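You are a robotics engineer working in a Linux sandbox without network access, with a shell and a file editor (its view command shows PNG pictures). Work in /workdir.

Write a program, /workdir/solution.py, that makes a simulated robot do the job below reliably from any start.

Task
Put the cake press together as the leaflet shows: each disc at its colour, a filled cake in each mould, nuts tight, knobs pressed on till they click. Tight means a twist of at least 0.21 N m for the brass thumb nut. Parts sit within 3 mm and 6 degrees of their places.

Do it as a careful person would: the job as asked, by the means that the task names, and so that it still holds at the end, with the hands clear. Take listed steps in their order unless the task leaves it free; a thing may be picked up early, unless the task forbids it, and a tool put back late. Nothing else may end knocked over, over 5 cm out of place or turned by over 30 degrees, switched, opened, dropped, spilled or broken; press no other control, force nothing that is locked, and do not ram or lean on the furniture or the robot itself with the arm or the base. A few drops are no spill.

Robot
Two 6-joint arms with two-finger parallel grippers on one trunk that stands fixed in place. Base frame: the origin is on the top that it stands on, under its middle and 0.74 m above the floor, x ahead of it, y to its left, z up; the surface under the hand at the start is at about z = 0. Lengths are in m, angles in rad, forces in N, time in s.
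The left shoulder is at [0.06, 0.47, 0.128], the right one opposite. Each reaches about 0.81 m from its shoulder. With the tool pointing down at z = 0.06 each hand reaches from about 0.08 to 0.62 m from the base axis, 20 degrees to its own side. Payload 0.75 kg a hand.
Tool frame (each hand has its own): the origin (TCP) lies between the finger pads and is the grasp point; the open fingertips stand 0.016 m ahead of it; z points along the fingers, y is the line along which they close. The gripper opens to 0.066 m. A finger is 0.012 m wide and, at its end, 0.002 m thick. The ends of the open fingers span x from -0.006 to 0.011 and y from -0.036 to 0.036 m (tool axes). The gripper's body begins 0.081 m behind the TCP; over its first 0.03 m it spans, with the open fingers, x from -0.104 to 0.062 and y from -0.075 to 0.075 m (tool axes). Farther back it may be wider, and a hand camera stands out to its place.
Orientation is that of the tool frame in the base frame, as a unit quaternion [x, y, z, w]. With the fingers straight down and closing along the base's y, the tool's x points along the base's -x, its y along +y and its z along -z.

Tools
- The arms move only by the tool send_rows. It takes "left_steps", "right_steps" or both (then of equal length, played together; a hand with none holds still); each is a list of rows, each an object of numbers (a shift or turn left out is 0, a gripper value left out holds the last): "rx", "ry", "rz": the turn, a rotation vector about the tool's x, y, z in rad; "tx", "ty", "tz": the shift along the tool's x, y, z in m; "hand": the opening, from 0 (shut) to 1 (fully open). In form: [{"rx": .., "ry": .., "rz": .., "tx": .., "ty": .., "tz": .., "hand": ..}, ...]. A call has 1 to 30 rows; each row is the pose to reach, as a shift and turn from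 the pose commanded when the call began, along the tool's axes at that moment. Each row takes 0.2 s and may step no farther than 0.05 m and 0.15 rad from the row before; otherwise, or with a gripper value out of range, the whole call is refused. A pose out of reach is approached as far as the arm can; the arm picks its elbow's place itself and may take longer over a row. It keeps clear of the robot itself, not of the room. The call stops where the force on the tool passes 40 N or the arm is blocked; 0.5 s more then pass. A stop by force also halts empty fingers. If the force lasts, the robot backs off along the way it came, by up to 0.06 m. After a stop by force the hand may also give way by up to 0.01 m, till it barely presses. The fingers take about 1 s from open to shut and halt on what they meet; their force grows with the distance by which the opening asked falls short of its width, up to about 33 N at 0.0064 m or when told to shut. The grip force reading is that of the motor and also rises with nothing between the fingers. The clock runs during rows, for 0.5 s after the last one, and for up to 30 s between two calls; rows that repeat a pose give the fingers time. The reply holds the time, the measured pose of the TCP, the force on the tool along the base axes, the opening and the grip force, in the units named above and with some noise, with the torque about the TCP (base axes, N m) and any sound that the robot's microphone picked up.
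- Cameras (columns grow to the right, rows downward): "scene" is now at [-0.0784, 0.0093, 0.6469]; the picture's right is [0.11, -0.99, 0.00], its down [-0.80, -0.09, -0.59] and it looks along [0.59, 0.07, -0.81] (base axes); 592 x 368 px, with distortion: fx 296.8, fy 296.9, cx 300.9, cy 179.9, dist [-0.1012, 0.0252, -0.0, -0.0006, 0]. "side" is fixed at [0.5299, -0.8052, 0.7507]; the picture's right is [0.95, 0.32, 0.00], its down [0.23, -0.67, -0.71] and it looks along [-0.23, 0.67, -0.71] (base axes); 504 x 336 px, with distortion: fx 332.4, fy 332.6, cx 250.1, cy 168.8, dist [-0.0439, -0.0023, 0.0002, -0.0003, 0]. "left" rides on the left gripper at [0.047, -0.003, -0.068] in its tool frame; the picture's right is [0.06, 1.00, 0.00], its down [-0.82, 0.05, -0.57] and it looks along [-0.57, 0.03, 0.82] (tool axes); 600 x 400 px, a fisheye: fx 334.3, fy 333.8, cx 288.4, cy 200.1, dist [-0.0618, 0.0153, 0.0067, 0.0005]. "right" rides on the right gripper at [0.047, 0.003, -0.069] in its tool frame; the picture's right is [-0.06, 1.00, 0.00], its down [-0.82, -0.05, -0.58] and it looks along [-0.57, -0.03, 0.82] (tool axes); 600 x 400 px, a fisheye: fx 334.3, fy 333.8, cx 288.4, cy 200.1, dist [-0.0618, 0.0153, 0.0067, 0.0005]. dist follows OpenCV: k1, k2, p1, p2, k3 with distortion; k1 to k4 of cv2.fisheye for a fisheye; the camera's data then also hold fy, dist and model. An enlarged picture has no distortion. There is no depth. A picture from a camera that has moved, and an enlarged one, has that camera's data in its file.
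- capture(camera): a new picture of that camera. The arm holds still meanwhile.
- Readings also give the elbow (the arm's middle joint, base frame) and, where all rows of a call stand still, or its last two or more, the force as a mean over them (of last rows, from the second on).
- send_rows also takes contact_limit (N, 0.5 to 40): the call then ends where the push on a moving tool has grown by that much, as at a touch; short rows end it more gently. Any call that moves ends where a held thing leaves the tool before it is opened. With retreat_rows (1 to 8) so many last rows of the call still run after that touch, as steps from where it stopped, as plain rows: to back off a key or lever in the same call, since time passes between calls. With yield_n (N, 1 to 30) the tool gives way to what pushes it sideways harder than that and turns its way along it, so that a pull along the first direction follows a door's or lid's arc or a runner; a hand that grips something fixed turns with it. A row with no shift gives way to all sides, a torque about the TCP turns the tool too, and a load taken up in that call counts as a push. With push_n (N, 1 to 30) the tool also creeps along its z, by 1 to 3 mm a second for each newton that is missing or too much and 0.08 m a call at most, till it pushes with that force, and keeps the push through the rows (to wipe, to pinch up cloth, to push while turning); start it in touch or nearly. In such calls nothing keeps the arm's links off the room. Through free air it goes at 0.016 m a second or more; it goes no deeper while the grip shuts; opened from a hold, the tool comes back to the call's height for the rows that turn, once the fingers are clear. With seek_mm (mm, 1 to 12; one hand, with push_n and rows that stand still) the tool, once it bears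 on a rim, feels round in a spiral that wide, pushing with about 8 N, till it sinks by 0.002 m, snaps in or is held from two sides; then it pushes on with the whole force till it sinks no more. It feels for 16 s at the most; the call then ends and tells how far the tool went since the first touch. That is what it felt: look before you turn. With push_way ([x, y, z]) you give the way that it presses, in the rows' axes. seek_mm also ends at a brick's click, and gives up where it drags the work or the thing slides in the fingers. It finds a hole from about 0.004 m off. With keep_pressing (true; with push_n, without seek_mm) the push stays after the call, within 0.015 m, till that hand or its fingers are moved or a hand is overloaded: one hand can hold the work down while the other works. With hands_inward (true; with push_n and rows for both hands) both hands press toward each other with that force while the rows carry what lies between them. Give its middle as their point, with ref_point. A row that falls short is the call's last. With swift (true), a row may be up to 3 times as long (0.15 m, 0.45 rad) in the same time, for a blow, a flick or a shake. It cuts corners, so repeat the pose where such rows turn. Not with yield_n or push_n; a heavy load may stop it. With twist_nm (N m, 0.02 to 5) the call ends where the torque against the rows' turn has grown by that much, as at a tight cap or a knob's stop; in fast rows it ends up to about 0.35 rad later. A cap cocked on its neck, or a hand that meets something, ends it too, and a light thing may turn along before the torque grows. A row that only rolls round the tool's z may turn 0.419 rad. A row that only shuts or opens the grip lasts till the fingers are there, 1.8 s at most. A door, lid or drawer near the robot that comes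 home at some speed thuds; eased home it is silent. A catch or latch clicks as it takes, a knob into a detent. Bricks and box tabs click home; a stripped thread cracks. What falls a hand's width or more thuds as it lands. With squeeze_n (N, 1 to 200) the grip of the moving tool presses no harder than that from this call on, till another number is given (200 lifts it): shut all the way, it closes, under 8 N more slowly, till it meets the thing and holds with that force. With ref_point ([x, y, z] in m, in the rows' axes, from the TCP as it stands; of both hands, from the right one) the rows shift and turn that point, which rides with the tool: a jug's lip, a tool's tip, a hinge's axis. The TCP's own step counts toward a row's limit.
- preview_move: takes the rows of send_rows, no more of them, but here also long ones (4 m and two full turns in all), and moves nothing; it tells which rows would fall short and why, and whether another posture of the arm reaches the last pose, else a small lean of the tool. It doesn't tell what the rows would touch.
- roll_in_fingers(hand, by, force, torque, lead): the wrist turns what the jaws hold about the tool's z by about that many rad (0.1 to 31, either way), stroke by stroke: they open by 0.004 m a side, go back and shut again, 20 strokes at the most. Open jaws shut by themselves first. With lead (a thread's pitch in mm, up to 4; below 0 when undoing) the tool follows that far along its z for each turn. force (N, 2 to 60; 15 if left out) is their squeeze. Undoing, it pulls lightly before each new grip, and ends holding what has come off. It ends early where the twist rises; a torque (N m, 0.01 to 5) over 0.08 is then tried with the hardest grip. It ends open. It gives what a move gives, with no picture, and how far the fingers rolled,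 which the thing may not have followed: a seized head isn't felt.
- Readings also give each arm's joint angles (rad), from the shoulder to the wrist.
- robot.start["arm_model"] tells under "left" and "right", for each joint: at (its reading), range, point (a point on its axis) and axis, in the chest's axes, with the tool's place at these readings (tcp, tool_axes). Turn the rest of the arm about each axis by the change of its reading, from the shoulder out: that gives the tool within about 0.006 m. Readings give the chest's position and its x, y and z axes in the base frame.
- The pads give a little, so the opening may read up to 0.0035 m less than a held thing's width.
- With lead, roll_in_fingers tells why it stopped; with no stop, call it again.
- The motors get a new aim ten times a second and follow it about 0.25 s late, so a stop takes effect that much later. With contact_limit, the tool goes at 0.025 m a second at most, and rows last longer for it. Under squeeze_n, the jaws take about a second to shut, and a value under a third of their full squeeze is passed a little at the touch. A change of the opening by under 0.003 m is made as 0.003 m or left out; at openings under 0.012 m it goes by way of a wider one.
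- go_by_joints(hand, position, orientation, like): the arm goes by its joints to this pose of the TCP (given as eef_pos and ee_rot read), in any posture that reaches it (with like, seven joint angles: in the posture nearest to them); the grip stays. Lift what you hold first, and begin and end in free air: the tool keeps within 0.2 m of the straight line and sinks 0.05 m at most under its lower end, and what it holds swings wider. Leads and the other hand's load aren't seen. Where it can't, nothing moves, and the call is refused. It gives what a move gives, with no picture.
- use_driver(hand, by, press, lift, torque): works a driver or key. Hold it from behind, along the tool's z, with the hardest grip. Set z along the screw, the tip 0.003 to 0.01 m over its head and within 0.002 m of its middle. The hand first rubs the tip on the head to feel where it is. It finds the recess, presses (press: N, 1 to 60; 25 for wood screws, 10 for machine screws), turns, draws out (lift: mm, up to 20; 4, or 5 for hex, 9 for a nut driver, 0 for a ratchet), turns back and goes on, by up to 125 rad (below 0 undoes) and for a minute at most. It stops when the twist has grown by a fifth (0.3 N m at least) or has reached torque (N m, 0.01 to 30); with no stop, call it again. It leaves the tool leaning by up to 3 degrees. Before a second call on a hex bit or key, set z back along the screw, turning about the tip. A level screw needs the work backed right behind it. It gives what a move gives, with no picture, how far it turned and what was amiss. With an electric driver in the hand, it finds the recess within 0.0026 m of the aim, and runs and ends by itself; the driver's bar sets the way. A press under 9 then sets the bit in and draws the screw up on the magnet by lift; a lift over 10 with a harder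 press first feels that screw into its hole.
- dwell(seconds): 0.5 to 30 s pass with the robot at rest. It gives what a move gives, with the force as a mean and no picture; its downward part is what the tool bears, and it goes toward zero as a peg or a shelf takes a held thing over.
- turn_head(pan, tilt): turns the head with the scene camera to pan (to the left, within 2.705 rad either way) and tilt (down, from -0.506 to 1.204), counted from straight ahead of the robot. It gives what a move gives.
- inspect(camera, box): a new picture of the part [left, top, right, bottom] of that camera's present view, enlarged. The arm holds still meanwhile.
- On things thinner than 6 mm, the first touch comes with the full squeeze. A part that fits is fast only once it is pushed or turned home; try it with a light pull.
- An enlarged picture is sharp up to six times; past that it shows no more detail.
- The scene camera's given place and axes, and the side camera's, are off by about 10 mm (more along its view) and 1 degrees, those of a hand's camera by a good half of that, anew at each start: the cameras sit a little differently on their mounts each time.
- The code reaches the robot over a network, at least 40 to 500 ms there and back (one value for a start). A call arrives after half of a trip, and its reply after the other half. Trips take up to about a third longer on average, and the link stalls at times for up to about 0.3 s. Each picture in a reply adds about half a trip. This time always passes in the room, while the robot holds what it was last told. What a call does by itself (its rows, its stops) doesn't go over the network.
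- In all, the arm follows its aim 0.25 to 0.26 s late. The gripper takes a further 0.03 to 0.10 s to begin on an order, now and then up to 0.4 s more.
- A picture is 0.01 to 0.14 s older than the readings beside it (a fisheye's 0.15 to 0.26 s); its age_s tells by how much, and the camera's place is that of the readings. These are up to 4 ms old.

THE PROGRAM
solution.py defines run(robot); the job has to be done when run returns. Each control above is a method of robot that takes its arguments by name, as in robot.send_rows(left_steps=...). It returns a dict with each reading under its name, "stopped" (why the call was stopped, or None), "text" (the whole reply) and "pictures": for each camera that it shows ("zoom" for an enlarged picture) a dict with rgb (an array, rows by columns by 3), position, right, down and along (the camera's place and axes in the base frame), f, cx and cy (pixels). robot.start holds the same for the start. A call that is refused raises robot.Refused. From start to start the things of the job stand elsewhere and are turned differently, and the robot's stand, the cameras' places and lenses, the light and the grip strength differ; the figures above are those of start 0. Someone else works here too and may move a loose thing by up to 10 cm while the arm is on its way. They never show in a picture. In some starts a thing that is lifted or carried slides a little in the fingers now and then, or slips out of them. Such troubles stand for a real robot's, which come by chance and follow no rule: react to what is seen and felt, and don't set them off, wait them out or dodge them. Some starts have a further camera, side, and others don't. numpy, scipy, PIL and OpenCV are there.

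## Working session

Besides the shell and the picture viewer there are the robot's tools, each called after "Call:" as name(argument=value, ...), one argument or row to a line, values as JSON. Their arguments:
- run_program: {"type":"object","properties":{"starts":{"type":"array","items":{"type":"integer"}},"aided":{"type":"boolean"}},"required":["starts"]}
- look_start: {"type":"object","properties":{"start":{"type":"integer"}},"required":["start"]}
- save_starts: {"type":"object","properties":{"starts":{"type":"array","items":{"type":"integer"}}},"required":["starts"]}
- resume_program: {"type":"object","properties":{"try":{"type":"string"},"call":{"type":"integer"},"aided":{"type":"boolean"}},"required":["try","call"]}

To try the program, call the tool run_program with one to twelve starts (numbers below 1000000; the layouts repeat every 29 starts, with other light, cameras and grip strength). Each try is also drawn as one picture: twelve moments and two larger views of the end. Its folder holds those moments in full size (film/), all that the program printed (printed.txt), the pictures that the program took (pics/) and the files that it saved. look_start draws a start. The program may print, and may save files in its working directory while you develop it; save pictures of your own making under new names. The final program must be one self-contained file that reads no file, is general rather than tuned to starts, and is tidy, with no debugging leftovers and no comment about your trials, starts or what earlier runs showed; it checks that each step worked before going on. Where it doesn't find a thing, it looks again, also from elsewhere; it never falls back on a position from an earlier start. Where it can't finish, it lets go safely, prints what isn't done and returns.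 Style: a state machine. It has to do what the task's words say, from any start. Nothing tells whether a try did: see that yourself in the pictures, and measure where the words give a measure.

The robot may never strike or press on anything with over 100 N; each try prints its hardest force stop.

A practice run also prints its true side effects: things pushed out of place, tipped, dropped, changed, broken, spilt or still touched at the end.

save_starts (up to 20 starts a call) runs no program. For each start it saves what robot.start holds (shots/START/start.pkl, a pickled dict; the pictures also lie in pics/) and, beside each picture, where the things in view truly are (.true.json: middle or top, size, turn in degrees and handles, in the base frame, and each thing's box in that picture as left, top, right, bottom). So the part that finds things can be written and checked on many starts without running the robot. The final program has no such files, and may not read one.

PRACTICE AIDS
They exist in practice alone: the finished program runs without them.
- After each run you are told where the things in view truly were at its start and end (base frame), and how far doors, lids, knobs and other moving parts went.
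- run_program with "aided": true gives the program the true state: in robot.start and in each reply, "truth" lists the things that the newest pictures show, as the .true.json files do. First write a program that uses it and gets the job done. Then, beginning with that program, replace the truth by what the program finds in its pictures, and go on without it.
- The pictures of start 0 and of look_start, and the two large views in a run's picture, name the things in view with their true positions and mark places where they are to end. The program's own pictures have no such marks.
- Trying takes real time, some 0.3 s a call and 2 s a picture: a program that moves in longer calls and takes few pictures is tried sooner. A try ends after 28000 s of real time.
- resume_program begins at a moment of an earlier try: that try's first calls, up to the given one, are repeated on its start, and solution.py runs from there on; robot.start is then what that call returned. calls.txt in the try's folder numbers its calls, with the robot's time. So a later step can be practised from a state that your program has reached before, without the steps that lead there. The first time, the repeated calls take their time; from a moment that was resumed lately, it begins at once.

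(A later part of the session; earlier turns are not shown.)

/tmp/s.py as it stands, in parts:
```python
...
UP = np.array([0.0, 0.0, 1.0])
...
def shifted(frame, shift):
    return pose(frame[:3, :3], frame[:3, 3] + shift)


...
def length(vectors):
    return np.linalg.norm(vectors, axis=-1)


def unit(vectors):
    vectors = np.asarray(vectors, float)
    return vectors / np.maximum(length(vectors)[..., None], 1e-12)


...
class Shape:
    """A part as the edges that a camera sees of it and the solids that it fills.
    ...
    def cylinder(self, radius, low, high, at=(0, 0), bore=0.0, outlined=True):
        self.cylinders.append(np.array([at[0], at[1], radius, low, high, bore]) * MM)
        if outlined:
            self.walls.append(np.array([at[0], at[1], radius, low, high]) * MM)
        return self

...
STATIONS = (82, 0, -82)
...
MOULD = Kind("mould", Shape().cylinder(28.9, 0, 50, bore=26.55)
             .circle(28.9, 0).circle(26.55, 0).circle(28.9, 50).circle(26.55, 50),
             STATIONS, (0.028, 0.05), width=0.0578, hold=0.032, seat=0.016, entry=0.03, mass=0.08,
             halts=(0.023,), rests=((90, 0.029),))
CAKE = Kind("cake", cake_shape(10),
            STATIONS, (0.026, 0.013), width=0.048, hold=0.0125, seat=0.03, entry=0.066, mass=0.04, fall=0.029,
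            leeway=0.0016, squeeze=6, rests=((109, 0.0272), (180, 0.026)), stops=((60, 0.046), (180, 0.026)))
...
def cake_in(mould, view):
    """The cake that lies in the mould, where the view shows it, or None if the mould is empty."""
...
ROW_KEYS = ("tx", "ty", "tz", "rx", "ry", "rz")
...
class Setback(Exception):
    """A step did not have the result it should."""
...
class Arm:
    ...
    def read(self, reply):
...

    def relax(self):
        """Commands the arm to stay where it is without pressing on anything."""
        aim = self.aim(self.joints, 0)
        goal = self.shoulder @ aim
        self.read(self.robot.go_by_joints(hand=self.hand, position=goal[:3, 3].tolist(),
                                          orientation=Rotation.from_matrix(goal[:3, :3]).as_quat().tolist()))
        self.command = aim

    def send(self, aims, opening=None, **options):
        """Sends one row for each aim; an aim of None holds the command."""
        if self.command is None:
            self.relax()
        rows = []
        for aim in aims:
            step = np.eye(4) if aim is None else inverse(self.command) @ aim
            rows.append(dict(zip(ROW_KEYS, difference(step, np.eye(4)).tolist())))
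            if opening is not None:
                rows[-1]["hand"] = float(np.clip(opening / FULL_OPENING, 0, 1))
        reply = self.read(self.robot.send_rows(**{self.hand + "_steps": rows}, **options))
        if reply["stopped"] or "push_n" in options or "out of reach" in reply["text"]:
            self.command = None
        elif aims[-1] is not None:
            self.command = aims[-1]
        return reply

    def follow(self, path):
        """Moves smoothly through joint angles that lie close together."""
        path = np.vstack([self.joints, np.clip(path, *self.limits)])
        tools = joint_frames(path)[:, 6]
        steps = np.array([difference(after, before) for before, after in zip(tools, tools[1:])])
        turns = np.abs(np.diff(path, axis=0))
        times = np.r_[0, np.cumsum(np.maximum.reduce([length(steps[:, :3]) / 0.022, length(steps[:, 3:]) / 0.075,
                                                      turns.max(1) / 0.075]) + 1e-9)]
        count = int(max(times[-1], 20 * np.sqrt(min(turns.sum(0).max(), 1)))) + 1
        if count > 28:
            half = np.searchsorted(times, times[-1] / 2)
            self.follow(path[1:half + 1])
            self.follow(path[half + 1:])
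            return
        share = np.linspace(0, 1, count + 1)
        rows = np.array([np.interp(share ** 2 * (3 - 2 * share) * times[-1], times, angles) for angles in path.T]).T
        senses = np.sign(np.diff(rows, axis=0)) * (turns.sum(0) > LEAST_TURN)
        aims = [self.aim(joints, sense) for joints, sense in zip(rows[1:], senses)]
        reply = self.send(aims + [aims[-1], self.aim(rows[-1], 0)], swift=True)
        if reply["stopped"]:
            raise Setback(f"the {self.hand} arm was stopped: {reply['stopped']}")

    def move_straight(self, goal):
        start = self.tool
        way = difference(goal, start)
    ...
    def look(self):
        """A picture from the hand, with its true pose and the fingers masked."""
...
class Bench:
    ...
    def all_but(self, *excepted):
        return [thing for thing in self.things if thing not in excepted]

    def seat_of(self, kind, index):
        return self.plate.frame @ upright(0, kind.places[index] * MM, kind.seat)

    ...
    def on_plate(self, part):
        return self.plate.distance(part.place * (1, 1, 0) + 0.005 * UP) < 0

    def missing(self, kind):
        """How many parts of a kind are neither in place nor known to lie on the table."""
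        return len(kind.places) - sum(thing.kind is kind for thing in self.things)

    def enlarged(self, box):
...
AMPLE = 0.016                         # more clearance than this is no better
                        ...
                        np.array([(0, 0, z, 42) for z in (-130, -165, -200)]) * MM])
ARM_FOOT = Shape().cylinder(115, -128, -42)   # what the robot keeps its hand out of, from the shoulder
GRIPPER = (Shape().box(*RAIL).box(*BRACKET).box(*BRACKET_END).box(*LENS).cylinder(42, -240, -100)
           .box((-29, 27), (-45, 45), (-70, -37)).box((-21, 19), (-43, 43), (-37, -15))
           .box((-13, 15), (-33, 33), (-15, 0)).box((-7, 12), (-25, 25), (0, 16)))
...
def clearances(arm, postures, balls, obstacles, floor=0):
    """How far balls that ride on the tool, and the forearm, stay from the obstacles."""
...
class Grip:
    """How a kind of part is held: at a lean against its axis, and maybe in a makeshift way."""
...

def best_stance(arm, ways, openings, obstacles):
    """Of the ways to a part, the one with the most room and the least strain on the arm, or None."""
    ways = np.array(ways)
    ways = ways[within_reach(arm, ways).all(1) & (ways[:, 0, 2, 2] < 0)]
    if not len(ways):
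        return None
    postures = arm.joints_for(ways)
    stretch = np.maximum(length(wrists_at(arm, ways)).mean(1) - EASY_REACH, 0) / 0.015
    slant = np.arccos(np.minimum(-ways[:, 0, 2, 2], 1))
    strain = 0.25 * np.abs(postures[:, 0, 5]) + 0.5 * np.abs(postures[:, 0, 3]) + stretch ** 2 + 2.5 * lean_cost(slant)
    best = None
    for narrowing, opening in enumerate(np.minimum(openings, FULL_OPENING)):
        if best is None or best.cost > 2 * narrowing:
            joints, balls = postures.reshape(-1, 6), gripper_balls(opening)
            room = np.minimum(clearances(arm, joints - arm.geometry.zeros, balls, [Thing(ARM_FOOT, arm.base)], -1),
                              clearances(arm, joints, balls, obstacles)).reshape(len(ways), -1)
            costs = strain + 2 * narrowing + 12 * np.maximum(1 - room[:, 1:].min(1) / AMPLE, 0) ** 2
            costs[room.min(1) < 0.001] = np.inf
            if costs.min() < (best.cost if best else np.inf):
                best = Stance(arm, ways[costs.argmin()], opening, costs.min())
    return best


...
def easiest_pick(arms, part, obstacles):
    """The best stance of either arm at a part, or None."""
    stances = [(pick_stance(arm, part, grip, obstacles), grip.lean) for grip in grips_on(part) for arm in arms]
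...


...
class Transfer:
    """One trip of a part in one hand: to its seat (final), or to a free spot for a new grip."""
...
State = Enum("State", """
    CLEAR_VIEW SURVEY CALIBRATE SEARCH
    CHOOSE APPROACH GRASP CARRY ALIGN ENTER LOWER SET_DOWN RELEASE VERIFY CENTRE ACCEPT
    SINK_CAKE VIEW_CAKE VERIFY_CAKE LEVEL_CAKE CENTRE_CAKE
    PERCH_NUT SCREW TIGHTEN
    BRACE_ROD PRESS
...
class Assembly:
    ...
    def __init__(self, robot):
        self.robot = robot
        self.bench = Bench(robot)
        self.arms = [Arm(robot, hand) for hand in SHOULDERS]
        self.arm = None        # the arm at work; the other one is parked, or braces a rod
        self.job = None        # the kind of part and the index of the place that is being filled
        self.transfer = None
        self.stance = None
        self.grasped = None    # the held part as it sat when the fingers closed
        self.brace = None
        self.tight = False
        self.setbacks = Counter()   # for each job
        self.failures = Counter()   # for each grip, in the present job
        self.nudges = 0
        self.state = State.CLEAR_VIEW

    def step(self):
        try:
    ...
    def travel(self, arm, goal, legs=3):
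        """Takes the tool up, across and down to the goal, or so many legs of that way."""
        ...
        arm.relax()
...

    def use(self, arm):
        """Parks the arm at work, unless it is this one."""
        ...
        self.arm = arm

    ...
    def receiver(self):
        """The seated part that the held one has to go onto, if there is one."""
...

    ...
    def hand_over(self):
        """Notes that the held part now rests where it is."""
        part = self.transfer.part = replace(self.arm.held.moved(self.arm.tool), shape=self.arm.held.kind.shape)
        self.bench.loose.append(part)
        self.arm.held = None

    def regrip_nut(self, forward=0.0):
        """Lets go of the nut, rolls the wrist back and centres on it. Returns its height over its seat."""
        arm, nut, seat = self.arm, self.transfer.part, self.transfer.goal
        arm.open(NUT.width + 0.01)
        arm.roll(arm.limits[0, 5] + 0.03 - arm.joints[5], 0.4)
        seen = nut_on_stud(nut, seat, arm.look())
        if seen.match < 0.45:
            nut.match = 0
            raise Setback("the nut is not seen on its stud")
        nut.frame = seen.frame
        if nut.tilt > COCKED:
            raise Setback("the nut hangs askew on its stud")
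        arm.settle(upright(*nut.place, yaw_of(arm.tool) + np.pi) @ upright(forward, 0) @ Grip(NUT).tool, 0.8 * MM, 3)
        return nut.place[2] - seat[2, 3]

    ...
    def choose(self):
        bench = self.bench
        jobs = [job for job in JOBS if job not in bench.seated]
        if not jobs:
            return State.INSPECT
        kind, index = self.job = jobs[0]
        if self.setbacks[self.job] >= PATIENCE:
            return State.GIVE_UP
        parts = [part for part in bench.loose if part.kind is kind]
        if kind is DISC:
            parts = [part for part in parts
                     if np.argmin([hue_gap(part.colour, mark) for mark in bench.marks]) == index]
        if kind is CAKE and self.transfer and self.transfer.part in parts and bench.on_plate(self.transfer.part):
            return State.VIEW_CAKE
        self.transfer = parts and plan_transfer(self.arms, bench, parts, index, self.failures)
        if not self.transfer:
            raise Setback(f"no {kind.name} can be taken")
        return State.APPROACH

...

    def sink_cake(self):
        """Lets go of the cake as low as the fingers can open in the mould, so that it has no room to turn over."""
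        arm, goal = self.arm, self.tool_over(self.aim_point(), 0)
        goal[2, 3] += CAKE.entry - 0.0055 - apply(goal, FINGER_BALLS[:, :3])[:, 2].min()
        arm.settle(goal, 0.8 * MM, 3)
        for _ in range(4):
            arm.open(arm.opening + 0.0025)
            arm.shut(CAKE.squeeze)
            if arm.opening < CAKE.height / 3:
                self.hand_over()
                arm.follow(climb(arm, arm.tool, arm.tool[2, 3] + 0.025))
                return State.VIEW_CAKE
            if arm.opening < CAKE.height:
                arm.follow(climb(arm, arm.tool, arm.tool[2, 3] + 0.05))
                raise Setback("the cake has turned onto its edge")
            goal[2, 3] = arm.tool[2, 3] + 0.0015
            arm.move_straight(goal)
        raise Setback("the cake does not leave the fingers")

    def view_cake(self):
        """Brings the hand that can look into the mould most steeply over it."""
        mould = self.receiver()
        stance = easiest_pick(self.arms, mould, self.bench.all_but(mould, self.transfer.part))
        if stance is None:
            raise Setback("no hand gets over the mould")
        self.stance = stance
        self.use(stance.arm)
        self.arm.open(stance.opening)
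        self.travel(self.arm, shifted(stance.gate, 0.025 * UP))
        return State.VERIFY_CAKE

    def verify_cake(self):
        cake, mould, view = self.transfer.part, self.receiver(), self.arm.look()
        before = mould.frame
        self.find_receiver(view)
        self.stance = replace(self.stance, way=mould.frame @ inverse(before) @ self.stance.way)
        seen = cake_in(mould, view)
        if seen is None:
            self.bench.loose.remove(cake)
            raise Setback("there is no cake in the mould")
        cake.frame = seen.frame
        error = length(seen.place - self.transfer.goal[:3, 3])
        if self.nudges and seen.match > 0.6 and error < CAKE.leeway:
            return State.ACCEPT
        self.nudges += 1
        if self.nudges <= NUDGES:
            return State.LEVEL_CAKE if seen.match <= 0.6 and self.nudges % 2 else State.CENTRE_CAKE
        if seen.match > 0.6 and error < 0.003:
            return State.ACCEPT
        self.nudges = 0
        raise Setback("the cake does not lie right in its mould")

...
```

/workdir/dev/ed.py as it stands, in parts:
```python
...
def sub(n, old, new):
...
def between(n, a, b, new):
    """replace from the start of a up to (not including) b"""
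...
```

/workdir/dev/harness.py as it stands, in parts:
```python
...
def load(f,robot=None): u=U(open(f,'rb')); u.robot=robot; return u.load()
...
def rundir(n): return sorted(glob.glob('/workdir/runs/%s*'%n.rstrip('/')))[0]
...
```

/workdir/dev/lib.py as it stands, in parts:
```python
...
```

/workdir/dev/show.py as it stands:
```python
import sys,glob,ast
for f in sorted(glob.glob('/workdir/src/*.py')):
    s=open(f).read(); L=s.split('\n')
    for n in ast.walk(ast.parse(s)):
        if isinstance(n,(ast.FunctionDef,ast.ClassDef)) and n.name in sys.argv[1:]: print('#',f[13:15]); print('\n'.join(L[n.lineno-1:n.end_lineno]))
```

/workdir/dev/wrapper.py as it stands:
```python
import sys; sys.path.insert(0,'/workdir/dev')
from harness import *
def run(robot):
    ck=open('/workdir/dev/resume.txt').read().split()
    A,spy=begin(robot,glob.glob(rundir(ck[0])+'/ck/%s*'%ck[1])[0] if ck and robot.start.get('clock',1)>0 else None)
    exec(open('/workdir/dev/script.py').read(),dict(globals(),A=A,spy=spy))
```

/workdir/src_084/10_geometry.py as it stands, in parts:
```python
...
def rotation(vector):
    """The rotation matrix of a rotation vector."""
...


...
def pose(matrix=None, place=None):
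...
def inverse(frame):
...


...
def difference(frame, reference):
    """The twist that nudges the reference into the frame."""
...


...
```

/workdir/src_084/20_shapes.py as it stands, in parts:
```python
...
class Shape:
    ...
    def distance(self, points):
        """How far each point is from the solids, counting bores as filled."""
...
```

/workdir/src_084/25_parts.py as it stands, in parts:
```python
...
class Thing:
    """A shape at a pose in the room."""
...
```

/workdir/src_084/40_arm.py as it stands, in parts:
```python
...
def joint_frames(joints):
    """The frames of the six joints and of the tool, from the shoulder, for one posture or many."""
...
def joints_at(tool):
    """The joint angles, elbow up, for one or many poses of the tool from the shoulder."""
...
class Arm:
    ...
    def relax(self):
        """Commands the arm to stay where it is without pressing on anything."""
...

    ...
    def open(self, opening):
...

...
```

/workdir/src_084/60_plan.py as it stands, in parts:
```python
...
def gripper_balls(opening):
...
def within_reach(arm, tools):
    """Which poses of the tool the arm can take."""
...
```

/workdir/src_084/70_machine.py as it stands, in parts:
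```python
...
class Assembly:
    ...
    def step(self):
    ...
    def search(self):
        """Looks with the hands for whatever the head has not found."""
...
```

Call:
resume_program(
  try="084_start197",
  call=767,
)

```text
start 197: the program ran to its end; ended at 1387 s after 15 calls; force stops 0; side effects: none; picture: runs/086_start197/film.png
truly, at the start (base frame, m): red pattern disc middle [0.324, 0.206, 0.007], turned 163.0 degrees; tall ring mould middle [0.222, 0.417, 0.025], turned -89.0 degrees; filled cake middle [0.215, -0.351, 0.017], turned -91.0 degrees; plunger middle [0.133, -0.228, 0.057], turned 43.0 degrees; yellow pattern disc middle [0.406, 0.21, 0.007], turned -162.0 degrees; tall ring mould middle [0.374, 0.306, 0.025], turned -76.0 degrees; filled cake middle [0.29, -0.353, 0.017], turned -21.0 degrees; plunger middle [0.233, -0.226, 0.057], turned -109.0 degrees; green pattern disc middle [0.288, 0.309, 0.007], turned -126.0 degrees; tall ring mould middle [0.528, 0.316, 0.025], turned 23.0 degrees; filled cake middle [0.365, -0.354, 0.017], turned 49.0 degrees; plunger middle [0.419, -0.235, 0.057], turned -20.0 degrees; guide bar middle [0.377, -0.025, 0.006], turned -99.0 degrees; black knob middle [0.112, 0.215, 0.014], turned 42.0 degrees; black knob middle [0.059, 0.304, 0.014], turned -89.0 degrees; black knob middle [0.187, 0.354, 0.014], turned -87.0 degrees
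truly, at the end (base frame, m): red pattern disc middle [0.251, 0.097, 0.023], turned 126.0 degrees; tall ring mould middle [0.251, 0.098, 0.041], turned -130.0 degrees; filled cake middle [0.249, 0.015, 0.043], turned -58.0 degrees; plunger middle [0.25, 0.014, 0.113], turned 43.0 degrees; yellow pattern disc middle [0.249, 0.015, 0.023], turned 169.0 degrees; tall ring mould middle [0.251, -0.067, 0.041], turned -116.0 degrees; filled cake middle [0.25, -0.067, 0.043], turned 17.0 degrees; plunger middle [0.25, -0.067, 0.113], turned -98.0 degrees; green pattern disc middle [0.251, -0.068, 0.023], turned -154.0 degrees; tall ring mould middle [0.25, 0.015, 0.041], turned -27.0 degrees; filled cake middle [0.251, 0.096, 0.043], turned 93.0 degrees; plunger middle [0.251, 0.097, 0.113], turned 50.0 degrees; guide bar middle [0.25, 0.014, 0.108], turned -90.0 degrees; black knob middle [0.112, 0.215, 0.014], turned 42.0 degrees; black knob middle [0.059, 0.304, 0.014], turned -89.0 degrees; black knob middle [0.187, 0.354, 0.014], turned -87.0 degrees
028, 0.021]
left_contact_force: [-0.3, -0.3, -0.2]
left_moment: [0.0 [-0.0052, -0.0727, 0.0243]
(0, 0, 0.01) clock: 1368.3
left_eef_pos: [0.28, 0.5042, 0.2889]
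left_ee_rot: [-0.023, 0.999, 0.028, 0.021]
left_contact_force: [-0.4, 0.1, 0.1]
left_moment: [0.01, [-0.0047, -0.0757, 0.0242]
clock: 1373.9
left_eef_pos: [0.28, 0.5042, 0.2889]
left_ee_rot: [-0.023, 0.999, 0.028, 0.021]
left_contact_force: [-0.3, 0.9, 0.0]
left_moment: [0.05, 0.03, 0.01]
left_gripper_width: 0.0415
left_gripper_force: 0.1
left_joint angles: [-0.108, -0.459, 0.0, 1.812, -0.052, 1.744, -0.073]
left_elbow: [-0.0191, 0.4611, 0.4229]
right_eef_pos: [-0.0038, -0.0776, 0.1142]
right_ee_rot: [0.691, 0.705, 0.12,  None [-0.0038, -0.0776, 0.1142]
clock: 1377.3
left_eef_pos: [0.2801, 0.5042, 0.2889]
left_ee_rot: [-0.023, 0.999, 0.028, 0.021]
left_contact_force: [0.3, 0.0, 0.5]
left_moment: [-0.01, 0.0, 0.01]
left_gripper_width: 0.0415
left_gripper_force: 0.0
left_joint angles: [-0.108, -0.459, 0.0, 1.812, -0.052, 1.744, -0.073]
left_elbow: [-0.0191, 0.4611, 0.4229]
right_eef_pos: [-0.0041, -0.075, 0.1637]
right_ee_rot: [0.69, 0.706, 0.121,  stopped in row 13 (right hand): the held thing left the tool; the commanded pose is now the measured one [-0.0041, -0.075, 0.1637]
clock: 1382.9
left_eef_pos: [0.2801, 0.5042, 0.2889]
left_ee_rot: [-0.023, 0.999, 0.028, 0.021]
left_contact_force: [0.0, 0.0, -0.1]
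left_moment: [0.0, 0.01, 0.02]
left_gripper_width: 0.0415
left_gripper_force: 0.2
left_joint angles: [-0.108, -0.459, 0.0, 1.812, -0.052, 1.742, -0.073]
left_elbow: [-0.0191, 0.4611, 0.4229]
right_eef_pos: [-0.0044, -0.0699, 0.2542]
right_ee_rot: [0.692, 0.706, 0.117 None [-0.0044, -0.0699, 0.2542]
clock: 1383.9
left_eef_pos: [0.2801, 0.5042, 0.2889]
left_ee_rot: [-0.023, 0.999, 0.028, 0.021]
left_contact_force: [-1.2, -0.7, 0.2]
left_mean force: [-0.21, -0.19, -0.07]
left_moment: [-0.01, 0.01,  None [-0.0045, -0.0695, 0.2553]
(0, -0.01, 0.01) clock: 1384.7
left_eef_pos: [0.2801, 0.5042, 0.2889]
left_ee_rot: [-0.023, 0.999, 0.028, 0.021]
left_contact_force: [0.0, 0.1, -0.5]
left_moment: [0.0 [-0.0043, -0.0757, 0.2527]
(0, -0.03, 0.01) clock: 1385.6
left_eef_pos: [0.2801, 0.5042, 0.2889]
left_ee_rot: [-0.023, 0.999, 0.028, 0.021]
left_contact_force: [0.2, -0.2, 0.0]
left_moment: [0.0 [-0.0055, -0.0948, 0.254]
(0, -0.1, 0.1) clock: 1386.7
left_eef_pos: [0.2801, 0.5042, 0.2889]
left_ee_rot: [-0.023, 0.999, 0.028, 0.021]
left_contact_force: [-0.3, 0.4, 0.7]
left_moment: [0.0 [-0.0061, -0.1637, 0.3422]
```

```bash
cd /workdir; grep -v "^left_" runs/086_start197/printed.txt | head -40 | cut -c1-700
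```

```text
[-0.0054 -0.0727  0.0242] [[-0.02  1.    0.01]
 [ 0.93  0.02  0.36]
 [ 0.36  0.02 -0.93]] [1.773, 0.175, 0.0, 2.136, -0.173, 0.476, -2.824] 0.0292
(0, 0, 0.004) every row is in reach
(0, -0.002, 0.004) every row is in reach
(0.002, 0, 0.004) right hand would fall short: row 25 (row 25: joint 6 at its end (1 is at the shoulder); short by 0.006 m and 0.017 rad; no clear posture reaches the last pose from here; it does with the tool turned by [0.0, 0.244, 0.105] rad about the base axes)
(0, 0.002, 0) right hand would fall short: row 3, 4, 5, 6, 7, 8, 9, 10, 11, 12, 13, 14, 15, 16, 17, 18, 19, 20, 21, 22, 23, 24, 25 (row 3: the arm would meet the robot's body; short by 0.004 m and 0.0 rad; no clear posture reaches the last pose from here)
(0, -0.004, 0) every row is in reach
(0, 0, 0) clock: 1367.5
(0, 0, 0.01) clock: 1368.3
clock: 1373.9
right_eef_pos: [-0.0038, -0.0776, 0.1142]
right_ee_rot: [0.691, 0.705, 0.12,  None [-0.0038, -0.0776, 0.1142]
clock: 1377.3
right_eef_pos: [-0.0041, -0.075, 0.1637]
right_ee_rot: [0.69, 0.706, 0.121,  stopped in row 13 (right hand): the held thing left the tool; the commanded pose is now the measured one [-0.0041, -0.075, 0.1637]
clock: 1382.9
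right_eef_pos: [-0.0044, -0.0699, 0.2542]
right_ee_rot: [0.692, 0.706, 0.117 None [-0.0044, -0.0699, 0.2542]
clock: 1383.9
(0, -0.01, 0.01) clock: 1384.7
(0, -0.03, 0.01) clock: 1385.6
(0, -0.1, 0.1) clock: 1386.7
```

```bash
cd /workdir; cp dev/wrapper.py solution.py; cd dev; cat > script.py <<'E'
import re
A.step()
arm=[a for a in A.arms if a.hand=='right'][0]; arm.open(0.04); arm.relax()
rng=np.random.default_rng(1); out=[]
def probe(tools):
    J=joints_at(inverse(arm.shoulder)@tools[0]); J0=arm.readings
    lead=[joint_frames(J0+(J-J0)*k/5)[6] for k in range(1,5)]
    aims=lead+[inverse(arm.shoulder)@t for t in tools]
    rows=[dict(zip(ROW_KEYS,difference(inverse(arm.command)@a,np.eye(4)).tolist())) for a in aims]
    txt=spy.robot.preview_move(right_steps=rows)['text'] if hasattr(spy,'robot') else spy.preview_move(right_steps=rows)['text']
    m=re.search(r'\(row (\d+): ([^;]*)',txt)
    return (int(m[1])-5,m[2]) if m else (None,'')
n=0
while n<330:
    b=rng.uniform(-150,30)*DEG; z=rng.choice([.012,.02,.03,.06,.1,.16,.24]); lean=rng.choice(LEANS); head=rng.uniform(0,2*np.pi)
    u=np.array([np.cos(b),np.sin(b),0]); R=rotation(head*UP)@rotation([0,-lean,0])@DOWNWARD
    c=np.array([-0.34*max(z+.05-.105,0),0,z])
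    rs=np.linspace(.24,.04,26); tools=np.array([pose(R,c+u*r) for r in rs])
    ok=within_reach(arm,tools)
    if not ok[:20].all(): continue
    n+=1
    try:
        k,why=probe(tools)
        if k is None or k<1 or 'body' not in why: out.append((None,why,tools)); continue
        fine=np.array([tools[0]]+[pose(R,c+u*r) for r in np.linspace(rs[k-1],rs[k],9)])
        j,why=probe(fine)
        if j: out.append((fine[j],why,u))
    except A.robot.Refused as e: print(e)
pickle.dump(out,open('mast.pkl','wb')); print(len(out),sum(o[0] is not None for o in out))
E
sed -n '/^class Spy/,/^def /p' harness.py | head -30
```

```text
class Spy:
    def __init__(s,robot,n=0): s.r=robot; s.n=n; s.start=robot.start; s.Refused=robot.Refused; s.clock=0; s.truth=None; s.replies=[]
    def __getattr__(s,name):
        def call(**kw):
            r=getattr(s.r,name)(**kw); s.n+=name!='preview_move'; s.clock=r.get('clock',s.clock); s.last=r
            if r.get('truth') and r.get('pictures'): s.truth=r['truth']
            s.replies.append((s.n,name,kw,{k:v for k,v in r.items() if k!='pictures'}))
            if name not in('capture','inspect'):
                x=[l for l in r['text'].split('\n') if l.strip() and not l.startswith(KNOWN)]
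                if x: log('    #%d %s:'%(s.n,name),' / '.join(x)[:600])
            return r
        return call
_reg=lib.register; NOV=[0]
def register(things,view,pivot,spread,others=(),trials=None,blur=2.0,tries=1):
```

Call:
run_program(
  starts=[0],
  aided=true,
)

```text
start 0: the program crashed; ended at 9 s after 6 calls; force stops 0; side effects: none; picture: runs/087_start0/film.png
truly, at the start (base frame, m): red pattern disc middle [0.432, 0.083, 0.007], turned -97.0 degrees; tall ring mould middle [0.248, 0.365, 0.025], turned -105.0 degrees; filled cake middle [0.334, -0.429, 0.017], turned -94.0 degrees; plunger middle [0.3, -0.319, 0.057], turned 101.0 degrees; yellow pattern disc middle [0.472, 0.236, 0.007], turned 8.0 degrees; tall ring mould middle [0.451, 0.395, 0.025], turned 86.0 degrees; filled cake middle [0.409, -0.434, 0.017], turned -24.0 degrees; plunger middle [0.435, -0.232, 0.057], turned 94.0 degrees; green pattern disc middle [0.28, 0.243, 0.007], turned -75.0 degrees; tall ring mould middle [0.483, 0.315, 0.025], turned -84.0 degrees; filled cake middle [0.484, -0.439, 0.017], turned 46.0 degrees; plunger middle [0.429, -0.101, 0.057], turned -151.0 degrees; guide bar middle [0.208, -0.035, 0.006], turned -90.0 degrees; black knob middle [0.194, 0.19, 0.014], turned -74.0 degrees; black knob middle [0.121, 0.198, 0.014], turned 167.0 degrees; black knob middle [0.171, 0.265, 0.014], turned -103.0 degrees
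truly, at the end (base frame, m): red pattern disc middle [0.432, 0.083, 0.007], turned -97.0 degrees; tall ring mould middle [0.248, 0.365, 0.025], turned -105.0 degrees; filled cake middle [0.334, -0.429, 0.017], turned -94.0 degrees; plunger middle [0.3, -0.319, 0.057], turned 101.0 degrees; yellow pattern disc middle [0.472, 0.236, 0.007], turned 8.0 degrees; tall ring mould middle [0.451, 0.395, 0.025], turned 86.0 degrees; filled cake middle [0.409, -0.434, 0.017], turned -24.0 degrees; plunger middle [0.435, -0.232, 0.057], turned 94.0 degrees; green pattern disc middle [0.28, 0.243, 0.007], turned -75.0 degrees; tall ring mould middle [0.483, 0.315, 0.025], turned -84.0 degrees; filled cake middle [0.484, -0.439, 0.017], turned 46.0 degrees; plunger middle [0.429, -0.101, 0.057], turned -151.0 degrees; guide bar middle [0.208, -0.035, 0.006], turned -90.0 degrees; black knob middle [0.194, 0.19, 0.014], turned -74.0 degrees; black knob middle [0.121, 0.198, 0.014], turned 167.0 degrees; black knob middle [0.171, 0.265, 0.014], turned -103.0 degrees
Traceback (most recent call last):
  File "solution.py", line 6, in run
    exec(open('/workdir/dev/script.py').read(),dict(globals(),A=A,spy=spy))
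    ~~~~^^^^^^^^^^^^^^^^^^^^^^^^^^^^^^^^^^^^^^^^^^^^^^^^^^^^^^^^^^^^^^^^^^^
  File "<string>", line 23, in <module>
  File "<string>", line 10, in probe
AttributeError: 'function' object has no attribute 'preview_move'
```

```bash
cd /workdir/dev; sed -i "s/txt=spy.robot.preview_move.*/txt=spy.r.preview_move(right_steps=rows)['text']/" script.py; grep -n "txt=" script.py
```

```text
10:    txt=spy.r.preview_move(right_steps=rows)['text']
```

Call:
run_program(
  starts=[0],
  aided=true,
)

```text
start 0: the program ran to its end; ended at 102 s after 566 calls; force stops 0; side effects: none; picture: runs/088_start0/film.png
truly, at the start (base frame, m): red pattern disc middle [0.432, 0.083, 0.007], turned -97.0 degrees; tall ring mould middle [0.248, 0.365, 0.025], turned -105.0 degrees; filled cake middle [0.334, -0.429, 0.017], turned -94.0 degrees; plunger middle [0.3, -0.319, 0.057], turned 101.0 degrees; yellow pattern disc middle [0.472, 0.236, 0.007], turned 8.0 degrees; tall ring mould middle [0.451, 0.395, 0.025], turned 86.0 degrees; filled cake middle [0.409, -0.434, 0.017], turned -24.0 degrees; plunger middle [0.435, -0.232, 0.057], turned 94.0 degrees; green pattern disc middle [0.28, 0.243, 0.007], turned -75.0 degrees; tall ring mould middle [0.483, 0.315, 0.025], turned -84.0 degrees; filled cake middle [0.484, -0.439, 0.017], turned 46.0 degrees; plunger middle [0.429, -0.101, 0.057], turned -151.0 degrees; guide bar middle [0.208, -0.035, 0.006], turned -90.0 degrees; black knob middle [0.194, 0.19, 0.014], turned -74.0 degrees; black knob middle [0.121, 0.198, 0.014], turned 167.0 degrees; black knob middle [0.171, 0.265, 0.014], turned -103.0 degrees
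truly, at the end (base frame, m): red pattern disc middle [0.432, 0.083, 0.007], turned -97.0 degrees; tall ring mould middle [0.248, 0.365, 0.025], turned -105.0 degrees; filled cake middle [0.334, -0.429, 0.017], turned -94.0 degrees; plunger middle [0.3, -0.319, 0.057], turned 101.0 degrees; yellow pattern disc middle [0.472, 0.236, 0.007], turned 8.0 degrees; tall ring mould middle [0.451, 0.395, 0.025], turned 86.0 degrees; filled cake middle [0.409, -0.434, 0.017], turned -24.0 degrees; plunger middle [0.435, -0.232, 0.057], turned 94.0 degrees; green pattern disc middle [0.28, 0.243, 0.007], turned -75.0 degrees; tall ring mould middle [0.483, 0.315, 0.025], turned -84.0 degrees; filled cake middle [0.484, -0.439, 0.017], turned 46.0 degrees; plunger middle [0.429, -0.101, 0.057], turned -151.0 degrees; guide bar middle [0.208, -0.035, 0.006], turned -90.0 degrees; black knob middle [0.194, 0.19, 0.014], turned -74.0 degrees; black knob middle [0.121, 0.198, 0.014], turned 167.0 degrees; black knob middle [0.171, 0.265, 0.014], turned -103.0 degrees
316 216
```

```bash
cd /workdir/dev; cat > mastfit.py <<'E'
from harness import *
o=pickle.load(open(rundir('088')+'/mast.pkl','rb'))
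print(Counter(x[1][:40] for x in o))
P=np.array([x[0] for x in o if x[0] is not None])
things=[Thing(STAND,np.eye(4)),Thing(MAST,MAST_POSE)]
B=gripper_balls(0.04); C=B[:,:3]@P[:,:3,:3].transpose(0,2,1)+P[:,None,:3,3]
D=np.array([t.distance(C)-B[:,3] for t in things]); d=D.min(0); k=d.argmin(1); dm=d.min(1)
print(np.percentile(dm*1e3,[0,5,25,50,75,90,95,100]).round(1))
nf=2*len(FINGER_BALLS)
for name,sel in (('finger',k<nf),('lens',(k>=nf)&(B[k,0]>.03)),('rail',(k>=nf)&(abs(B[k,0])<=.03)&(B[k,2]>-.11)),('bracket',(k>=nf)&(B[k,0]<-.03)),('wrist',B[k,3]>.04)):
    for w in (0,1):
        s=sel&(D[:,np.arange(len(k)),k].argmin(0)==w)
        if s.any(): print(name,'stand mast'.split()[w],s.sum(),np.percentile(dm[s]*1e3,[0,25,50,75,100]).round(1))
for i in np.argsort(-dm)[:14]: print(round(dm[i]*1e3,1),(B[k[i]]*1e3).round(),(C[i,k[i]]*1e3).round(),(P[i,:3,3]*1e3).round())
E
python mastfit.py
```

```text
Counter({"the arm would meet the robot's body": 236, 'joint 6 at its end (1 is at the shoulder': 74, '': 6})
[-25.7 -17.1 -13.1 -10.1  -6.1  -0.8   0.6   8.2]
finger stand 26 [-6.2 -2.3  0.4  1.5  5.8]
finger mast 8 [-6.3 -4.  -3.1 -1.7  1.8]
lens stand 7 [-14.7 -13.5  -7.6  -6.2  -5. ]
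lens mast 8 [-16.5 -12.4 -10.6  -7.1  -4.3]
rail stand 52 [-19.2 -13.  -10.6  -7.5   0.1]
rail mast 51 [-18.8 -12.1 -10.   -8.   -3.2]
bracket stand 4 [-15.7 -14.4 -12.6  -9.4  -3.7]
bracket mast 49 [-18.6 -14.7 -11.8 -10.4  -0.9]
wrist mast 11 [-25.7 -17.6 -15.6 -13.3   8.2]
8.2 [   0.    0. -200.   42.] [ -4.  53. 273.] [ 96.  41. 100.]
5.8 [  3. -22.  15.   1.] [54. -0. 47.] [76.  7. 60.]
4.7 [ 3. 22. 15.  1.] [-26. -47.  46.] [-22. -69.  60.]
4.3 [-2. 22. 15.  1.] [-20. -49.  46.] [-34. -67.  60.]
3.3 [-21. -46. -37.   1.] [ 25. -25. 102.] [ 18. -71.  60.]
2.9 [-2. 22. 15.  1.] [ 37. -36.  48.] [ 60. -29.  60.]
1.8 [-2. 22. 15.  1.] [-21. -21. 148.] [ -4. -36. 160.]
1.7 [12. 30. -3.  1.] [ 51. -13.  39.] [ 81. -20.  30.]
1.6 [-17.  41. -27.   1.] [ 47. -22.  44.] [ 87. -13.  12.]
1.4 [ 5. 30. -3.  1.] [-34. -36.  59.] [-33. -67.  60.]
0.7 [ 12. -30.  -3.   1.] [51. -6. 39.] [82. -1. 30.]
0.6 [ -2. -21.  15.   1.] [ 24. -22.  90.] [  5. -38. 100.]
0.5 [ 8. 21. 15.  1.] [32.  4. 91.] [ 33. -22. 100.]
0.5 [ 8. 22. 15.  1.] [29. 14. 89.] [ 53.   4. 100.]
```

```bash
cd /workdir/runs; grep -h "out of reach" 0[5-8]*/log.txt | cut -c1-260 | sed 's/#[0-9]*//' | sort | uniq -c | sort -rn | head -20; grep -l "out of reach" 0[5-8]*/log.txt; cd ../dev; echo "go(A,spy)" > script.py; python show.py pick_stance place_stance stopovers | head -80; grep -n "^ROW_KEYS\|^SHOULDERS\|^PLAY\|^DROOP" ../src/*.py
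```

```text
     10      send_rows: right hand out of reach, approached as far as the arm can: row 2 (row 2: the arm would meet the robot's body; short by 0.006 m and 0.0 rad)
      8      send_rows: right hand out of reach, approached as far as the arm can: row 2 (row 2: the arm would meet the robot's body; short by 0.007 m and 0.017 rad)
      5      send_rows: right hand out of reach, approached as far as the arm can: row 1 (row 1: the arm would meet the robot's body; short by 0.004 m and 0.017 rad)
      4      send_rows: right hand out of reach, approached as far as the arm can: row 2 (row 2: the arm would meet the robot's body; short by 0.005 m and 0.0 rad)
      4      send_rows: right hand out of reach, approached as far as the arm can: row 1 (row 1: the arm would meet the robot's body; short by 0.003 m and 0.017 rad)
      3      send_rows: right hand out of reach, approached as far as the arm can: row 2 (row 2: the arm would meet the robot's body; short by 0.006 m and 0.017 rad)
      3      send_rows: right hand out of reach, approached as far as the arm can: row 2 (row 2: the arm would meet the robot's body; short by 0.004 m and 0.0 rad)
      2      send_rows: right hand out of reach, approached as far as the arm can: row 25 (row 25: the arm would meet the robot's body; short by 0.013 m and 0.0 rad)
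      2      send_rows: right hand out of reach, approached as far as the arm can: row 2 (row 2: the arm would meet the robot's body; short by 0.007 m and 0.0 rad)
      2      send_rows: right hand out of reach, approached as far as the arm can: row 15 (row 15: the arm would meet the robot's body; short by 0.014 m and 0.0 rad)
      1      send_rows: right hand out of reach, approached as far as the arm can: row 25 (row 25: the arm would meet the robot's body; short by 0.014 m and 0.0 rad)
      1      send_rows: right hand out of reach, approached as far as the arm can: row 25 (row 25: the arm would meet the robot's body; short by 0.012 m and 0.0 rad)
      1      send_rows: right hand out of reach, approached as far as the arm can: row 2 (row 2: the arm would meet the robot's body; short by 0.008 m and 0.017 rad)
      1      send_rows: right hand out of reach, approached as far as the arm can: row 15 (row 15: the arm would meet the robot's body; short by 0.015 m and 0.0 rad)
      1      send_rows: right hand out of reach, approached as far as the arm can: row 14 (row 14: the arm would meet the robot's body; short by 0.003 m and 0.0 rad)
066_start173/log.txt
# 60
def pick_stance(arm, part, grip, obstacles):
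    kind = part.kind
    rise = max(kind.height - kind.hold, part.fallen * kind.width / 2) + HOVER
    ways = [upward(part.frame @ heading @ grip.tool, rise) for heading in headings(kind)]
    return best_stance(arm, ways, grip.width + np.array([0.014, 0.007]), obstacles)
# 60
def place_stance(arm, grip, goal, final, obstacles):
    """The stance that puts a part at the goal, as the arm holds it or else as that grip would."""
    kind, tool = grip.kind, inverse(arm.held.frame) if arm.held else grip.tool
    goal = shifted(goal, final * kind.fall * UP)
    rise = kind.entry + 0.012 - goal[2, 3] if final else HOVER
    ways = [upward(goal @ heading @ tool, rise) for heading in headings(kind)]
    return best_stance(arm, ways, grip.width + np.array([0.012, 0.007]), obstacles)
# 60
def stopovers(arms, bench, part):
    """Poses in which the part can be set down for a new grip: for the other arm, or to turn it up step by step."""
    frames = [upright(*spot) for spot in free_spots(bench, part, arms, 0.54, 0.075, 6)]
    for arm in arms if part.fallen else ():
        for spot in free_spots(bench, part, [arm], 0.33, 0.13, 2):
            frames += part.kind.resting_poses(spot, 60, part.kind.stops)
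    return [frame for frame in frames if all(
        thing.distance(part_balls(replace(part, frame=frame))[:, :3]).min() > 0.008 for thing in bench.all_but(part))]
../src/25_parts.py:6:SHOULDERS = {"left": (60, 470), "right": (60, -470)}
../src/40_arm.py:16:PLAY = np.array([2.2, 11.0, 7.0, 2.2, 3.0, 4.5]) * 1e-3            # rad lost to friction
../src/40_arm.py:17:PLAY_UNDER_LOAD = np.array([0.0, 1.2, 0.0, 0.0, 0.0, 0.0]) * 1e-3  # more rad for each N m
../src/40_arm.py:18:DROOP = np.array([0.0, 2.0, 0.0, 0.0, 0.0, 0.0]) * 1e-3             # rad beyond the softness
../src/40_arm.py:21:ROW_KEYS = ("tx", "ty", "tz", "rx", "ry", "rz")
```

```bash
cd /workdir/dev; cat > /tmp/e.py <<'E'
import sys; sys.path.insert(0,'.')
from ed import *
# cakes
sub('70',"    SINK_CAKE VIEW_CAKE","    CHECK_MOULD SINK_CAKE VIEW_CAKE")
sub('70','''        self.nudges = 0
        self.state = State.CLEAR_VIEW
''','''        self.nudges = 0
        self.unchecked = set()      # moulds into which a cake may have fallen
        self.state = State.CLEAR_VIEW
''')
sub('70','''        parts = [part for part in bench.loose if part.kind is kind]
''','''        if kind is CAKE and index in self.unchecked:
            return State.CHECK_MOULD
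        parts = [part for part in bench.loose if part.kind is kind]
''')
sub('70','''        if kind is CAKE and self.transfer and self.transfer.part in parts and bench.on_plate(self.transfer.part):
            return State.VIEW_CAKE
''','')
between('70','    def view_cake(self):','    def verify_cake(self):','''    def view_cake(self):
        self.hover_over(self.receiver(), self.transfer.part)
        return State.VERIFY_CAKE

''')
sub('70','''    def sink_cake(self):
''','''    def check_mould(self):
        """After a mishap with a cake, looks whether one lies in the mould that is to be filled."""
        bench, index = self.bench, self.job[1]
        mould = bench.seated[MOULD, index]
        inside = [part for part in bench.loose if length(part.place[:2] - mould.place[:2]) < 0.02]
        self.hover_over(mould, *inside)
        cake = cake_in(mould, self.arm.look())
        self.unchecked.remove(index)
        if cake is None:
            return State.CHOOSE
        bench.loose = [part for part in bench.loose if part not in inside] + [cake]
        self.transfer = Transfer(cake, Grip(CAKE), self.stance, bench.seat_of(CAKE, index), final=True, cost=0)
        return State.VERIFY_CAKE

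    def sink_cake(self):
''')
sub('70','''    def regrip_nut(self''','''    def hover_over(self, mould, *contents):
        """Brings the hand that can look into the mould most steeply over it."""
        stance = easiest_pick(self.arms, mould, self.bench.all_but(mould, *contents))
        if stance is None:
            raise Setback("no hand gets over the mould")
        self.stance = stance
        self.use(stance.arm)
        self.arm.open(stance.opening)
        self.travel(self.arm, shifted(stance.gate, 0.025 * UP))

    def regrip_nut(self''')
sub('70','''        arm.held = None
        if self.stance:
''','''        arm.held = None
        if self.job and self.job[0] is CAKE:
            self.unchecked = set(range(len(STATIONS)))
        if self.stance:
''')
sub('50','''        return len(kind.places) - sum(thing.kind is kind for thing in self.things)
''','''        return max(len(kind.places) - sum(thing.kind is kind for thing in self.things), 0)
''')
# the robot's own body
between('40','    def relax(self):','    def send(self','''    def relax(self):
        """Commands the arm to stay where it is without pressing on anything."""
        aim = self.aim(self.joints, 0)
        goal = self.shoulder @ aim
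        try:
            self.read(self.robot.go_by_joints(hand=self.hand, position=goal[:3, 3].tolist(),
                                              orientation=Rotation.from_matrix(goal[:3, :3]).as_quat().tolist()))
        except self.robot.Refused:
            self.shy_away()
        self.command = aim

    def shy_away(self):
        """The robot keeps its hands off its own body: moves a little away from the nearest part of that."""
        place = (self.shoulder @ self.read_pose)[:3, 3]
        away = min(place * (1, 1, 0), (place - self.shoulder[:3, 3]) * (1, 1, 0), key=length)
        row = dict(zip(ROW_KEYS, (0.012 * unit(away) @ self.read_pose[:3, :3]).tolist()))
        self.read(self.robot.send_rows(**{self.hand + "_steps": [row] * 2}))
        self.command = None
        raise Setback(f"the {self.hand} hand has come too near the robot's body")

''')
sub('40','''            raise Setback(f"the {self.hand} arm was stopped: {reply['stopped']}")
''','''            raise Setback(f"the {self.hand} arm was stopped: {reply['stopped']}")
        if "robot's body" in reply["text"] and length((self.base @ tools[-1] - self.tool)[:3, 3]) > 0.02:
            self.shy_away()
''')
sub('60','''ARM_FOOT = Shape().cylinder(115, -128, -42)   # what the robot keeps its hand out of, from the shoulder
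''','''ARM_FOOT = Shape().cylinder(115, -128, -42)   # what the robot keeps its hand out of, from the shoulder
MAST_FOOT = Shape().cylinder(53, 0, 52)       # and from the middle of its base
''')
sub('60','''            room = np.minimum(clearances(arm, joints - arm.geometry.zeros, balls, [Thing(ARM_FOOT, arm.base)], -1),
                              clearances(arm, joints, balls, obstacles)).reshape(len(ways), -1)
            costs = strain + 2 * narrowing + 12 * np.maximum(1 - room[:, 1:].min(1) / AMPLE, 0) ** 2
''','''            aloof = clearances(arm, joints - arm.geometry.zeros, balls, body, -1).reshape(len(ways), -1)
            room = np.minimum(aloof, clearances(arm, joints, balls, obstacles).reshape(len(ways), -1))
            costs = strain + 2 * narrowing + crowding(room[:, 1:].min(1)) + crowding(aloof[:, 0])
''')
sub('60','''    best = None
    for narrowing, opening''','''    body = [Thing(ARM_FOOT, arm.base), Thing(MAST_FOOT, arm.base @ inverse(arm.shoulder))]
    best = None
    for narrowing, opening''')
sub('60','''def best_stance(''','''def crowding(room):
    """What it costs to have so little room."""
    return 12 * np.maximum(1 - room / AMPLE, 0) ** 2


def best_stance(''')
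E
python /tmp/e.py; python build.py /tmp/s.py; python show.py view_cake verify_cake recover relax | head -70; cat ed.py | head -20; cat dropscript.py; grep -n "def upgrade" -A14 harness.py
```

```text
2558 lines
# 40
    def relax(self):
        """Commands the arm to stay where it is without pressing on anything."""
        aim = self.aim(self.joints, 0)
        goal = self.shoulder @ aim
        try:
            self.read(self.robot.go_by_joints(hand=self.hand, position=goal[:3, 3].tolist(),
                                              orientation=Rotation.from_matrix(goal[:3, :3]).as_quat().tolist()))
        except self.robot.Refused:
            self.shy_away()
        self.command = aim
# 70
    def view_cake(self):
        self.hover_over(self.receiver(), self.transfer.part)
        return State.VERIFY_CAKE
# 70
    def verify_cake(self):
        cake, mould, view = self.transfer.part, self.receiver(), self.arm.look()
        before = mould.frame
        self.find_receiver(view)
        self.stance = replace(self.stance, way=mould.frame @ inverse(before) @ self.stance.way)
        seen = cake_in(mould, view)
        if seen is None:
            self.bench.loose.remove(cake)
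            raise Setback("there is no cake in the mould")
        cake.frame = seen.frame
        error = length(seen.place - self.transfer.goal[:3, 3])
        if self.nudges and seen.match > 0.6 and error < CAKE.leeway:
            return State.ACCEPT
        self.nudges += 1
        if self.nudges <= NUDGES:
            return State.LEVEL_CAKE if seen.match <= 0.6 and self.nudges % 2 else State.CENTRE_CAKE
        if seen.match > 0.6 and error < 0.003:
            return State.ACCEPT
        self.nudges = 0
        raise Setback("the cake does not lie right in its mould")
# 70
    def recover(self):
        """Tries again with a part that is still held, puts it back, or clears the hands for a new look."""
        arm, count = self.arm, self.setbacks[self.job]
        if arm is None:
            return State.SURVEY
        arm.relax()
        if arm.held and not arm.empty and not self.fastened:
            self.withdraw_brace()
            if count % 2 == 0 or count >= PATIENCE:
                goal = resting_place(self.arms, self.bench, self.transfer)
                self.transfer = replace(self.transfer, goal=goal, final=False, brace=None)
            return State.BRACE_ROD if self.transfer.brace else State.CARRY
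        if arm.held and self.fastened:
            self.hand_over()
        arm.held = None
        if self.job and self.job[0] is CAKE:
            self.unchecked = set(range(len(STATIONS)))
        if self.stance:
            arm.open(self.stance.opening)
        self.withdraw_brace()
        return State.ACCEPT if self.job and self.fastened else State.SURVEY
import glob
def sub(n, old, new):
    path=glob.glob('/workdir/src/%s*'%n)[0]
    s=open(path).read(); assert s.count(old)==1,(path,old[:70],s.count(old)); open(path,'w').write(s.replace(old,new))
def between(n, a, b, new):
    """replace from the start of a up to (not including) b"""
    path=glob.glob('/workdir/src/%s*'%n)[0]
    s=open(path).read(); assert s.count(a)==1,(path,a,s.count(a)); i=s.index(a); j=s.index(b,i+len(a)) if b else len(s); open(path,'w').write(s[:i]+new+s[j:])
108:def upgrade(A):
109-    if A.transfer: A.transfer.__dict__.setdefault('grip',Grip(A.transfer.part.kind,getattr(A.transfer,'lean',0.0)))
110-    for a in A.arms: a.__dict__.setdefault('clicked',False)
111-    A.bench.__dict__.setdefault('first_levels',None); A.bench.__dict__.setdefault('ghosts',[])
112-    if not any(t.shape is MAST for t in A.bench.furniture): A.bench.furniture.append(Thing(MAST,MAST_POSE))
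113-    return A
114-def ckpt(run,pat): return upgrade(load(sorted(glob.glob('/workdir/runs/%s/ck/*%s*'%(run,pat)))[0])[0])
115-def at_job(run,job):
116-    for f in sorted(glob.glob('/workdir/runs/%s/ck/*CHOOSE*'%run)):
117-        A=load(f)[0]
118-        if len(A.bench.seated)==JOBS.index(job): return upgrade(A)
119-def pic_of_call(run,call):
120-    R=replies(run); ns=sorted({int(os.path.basename(f).split('_')[0]) for f in glob.glob(rundir(run)+'/pics/*.png')}-{0})
121-    calls=[n for n in sorted(R) if R[n][0] in('capture','inspect')]; assert len(ns)==len(calls),(len(ns),len(calls))
122-    return picture(run,ns[calls.index(call)])cat: dropscript.py: No such file or directory
```

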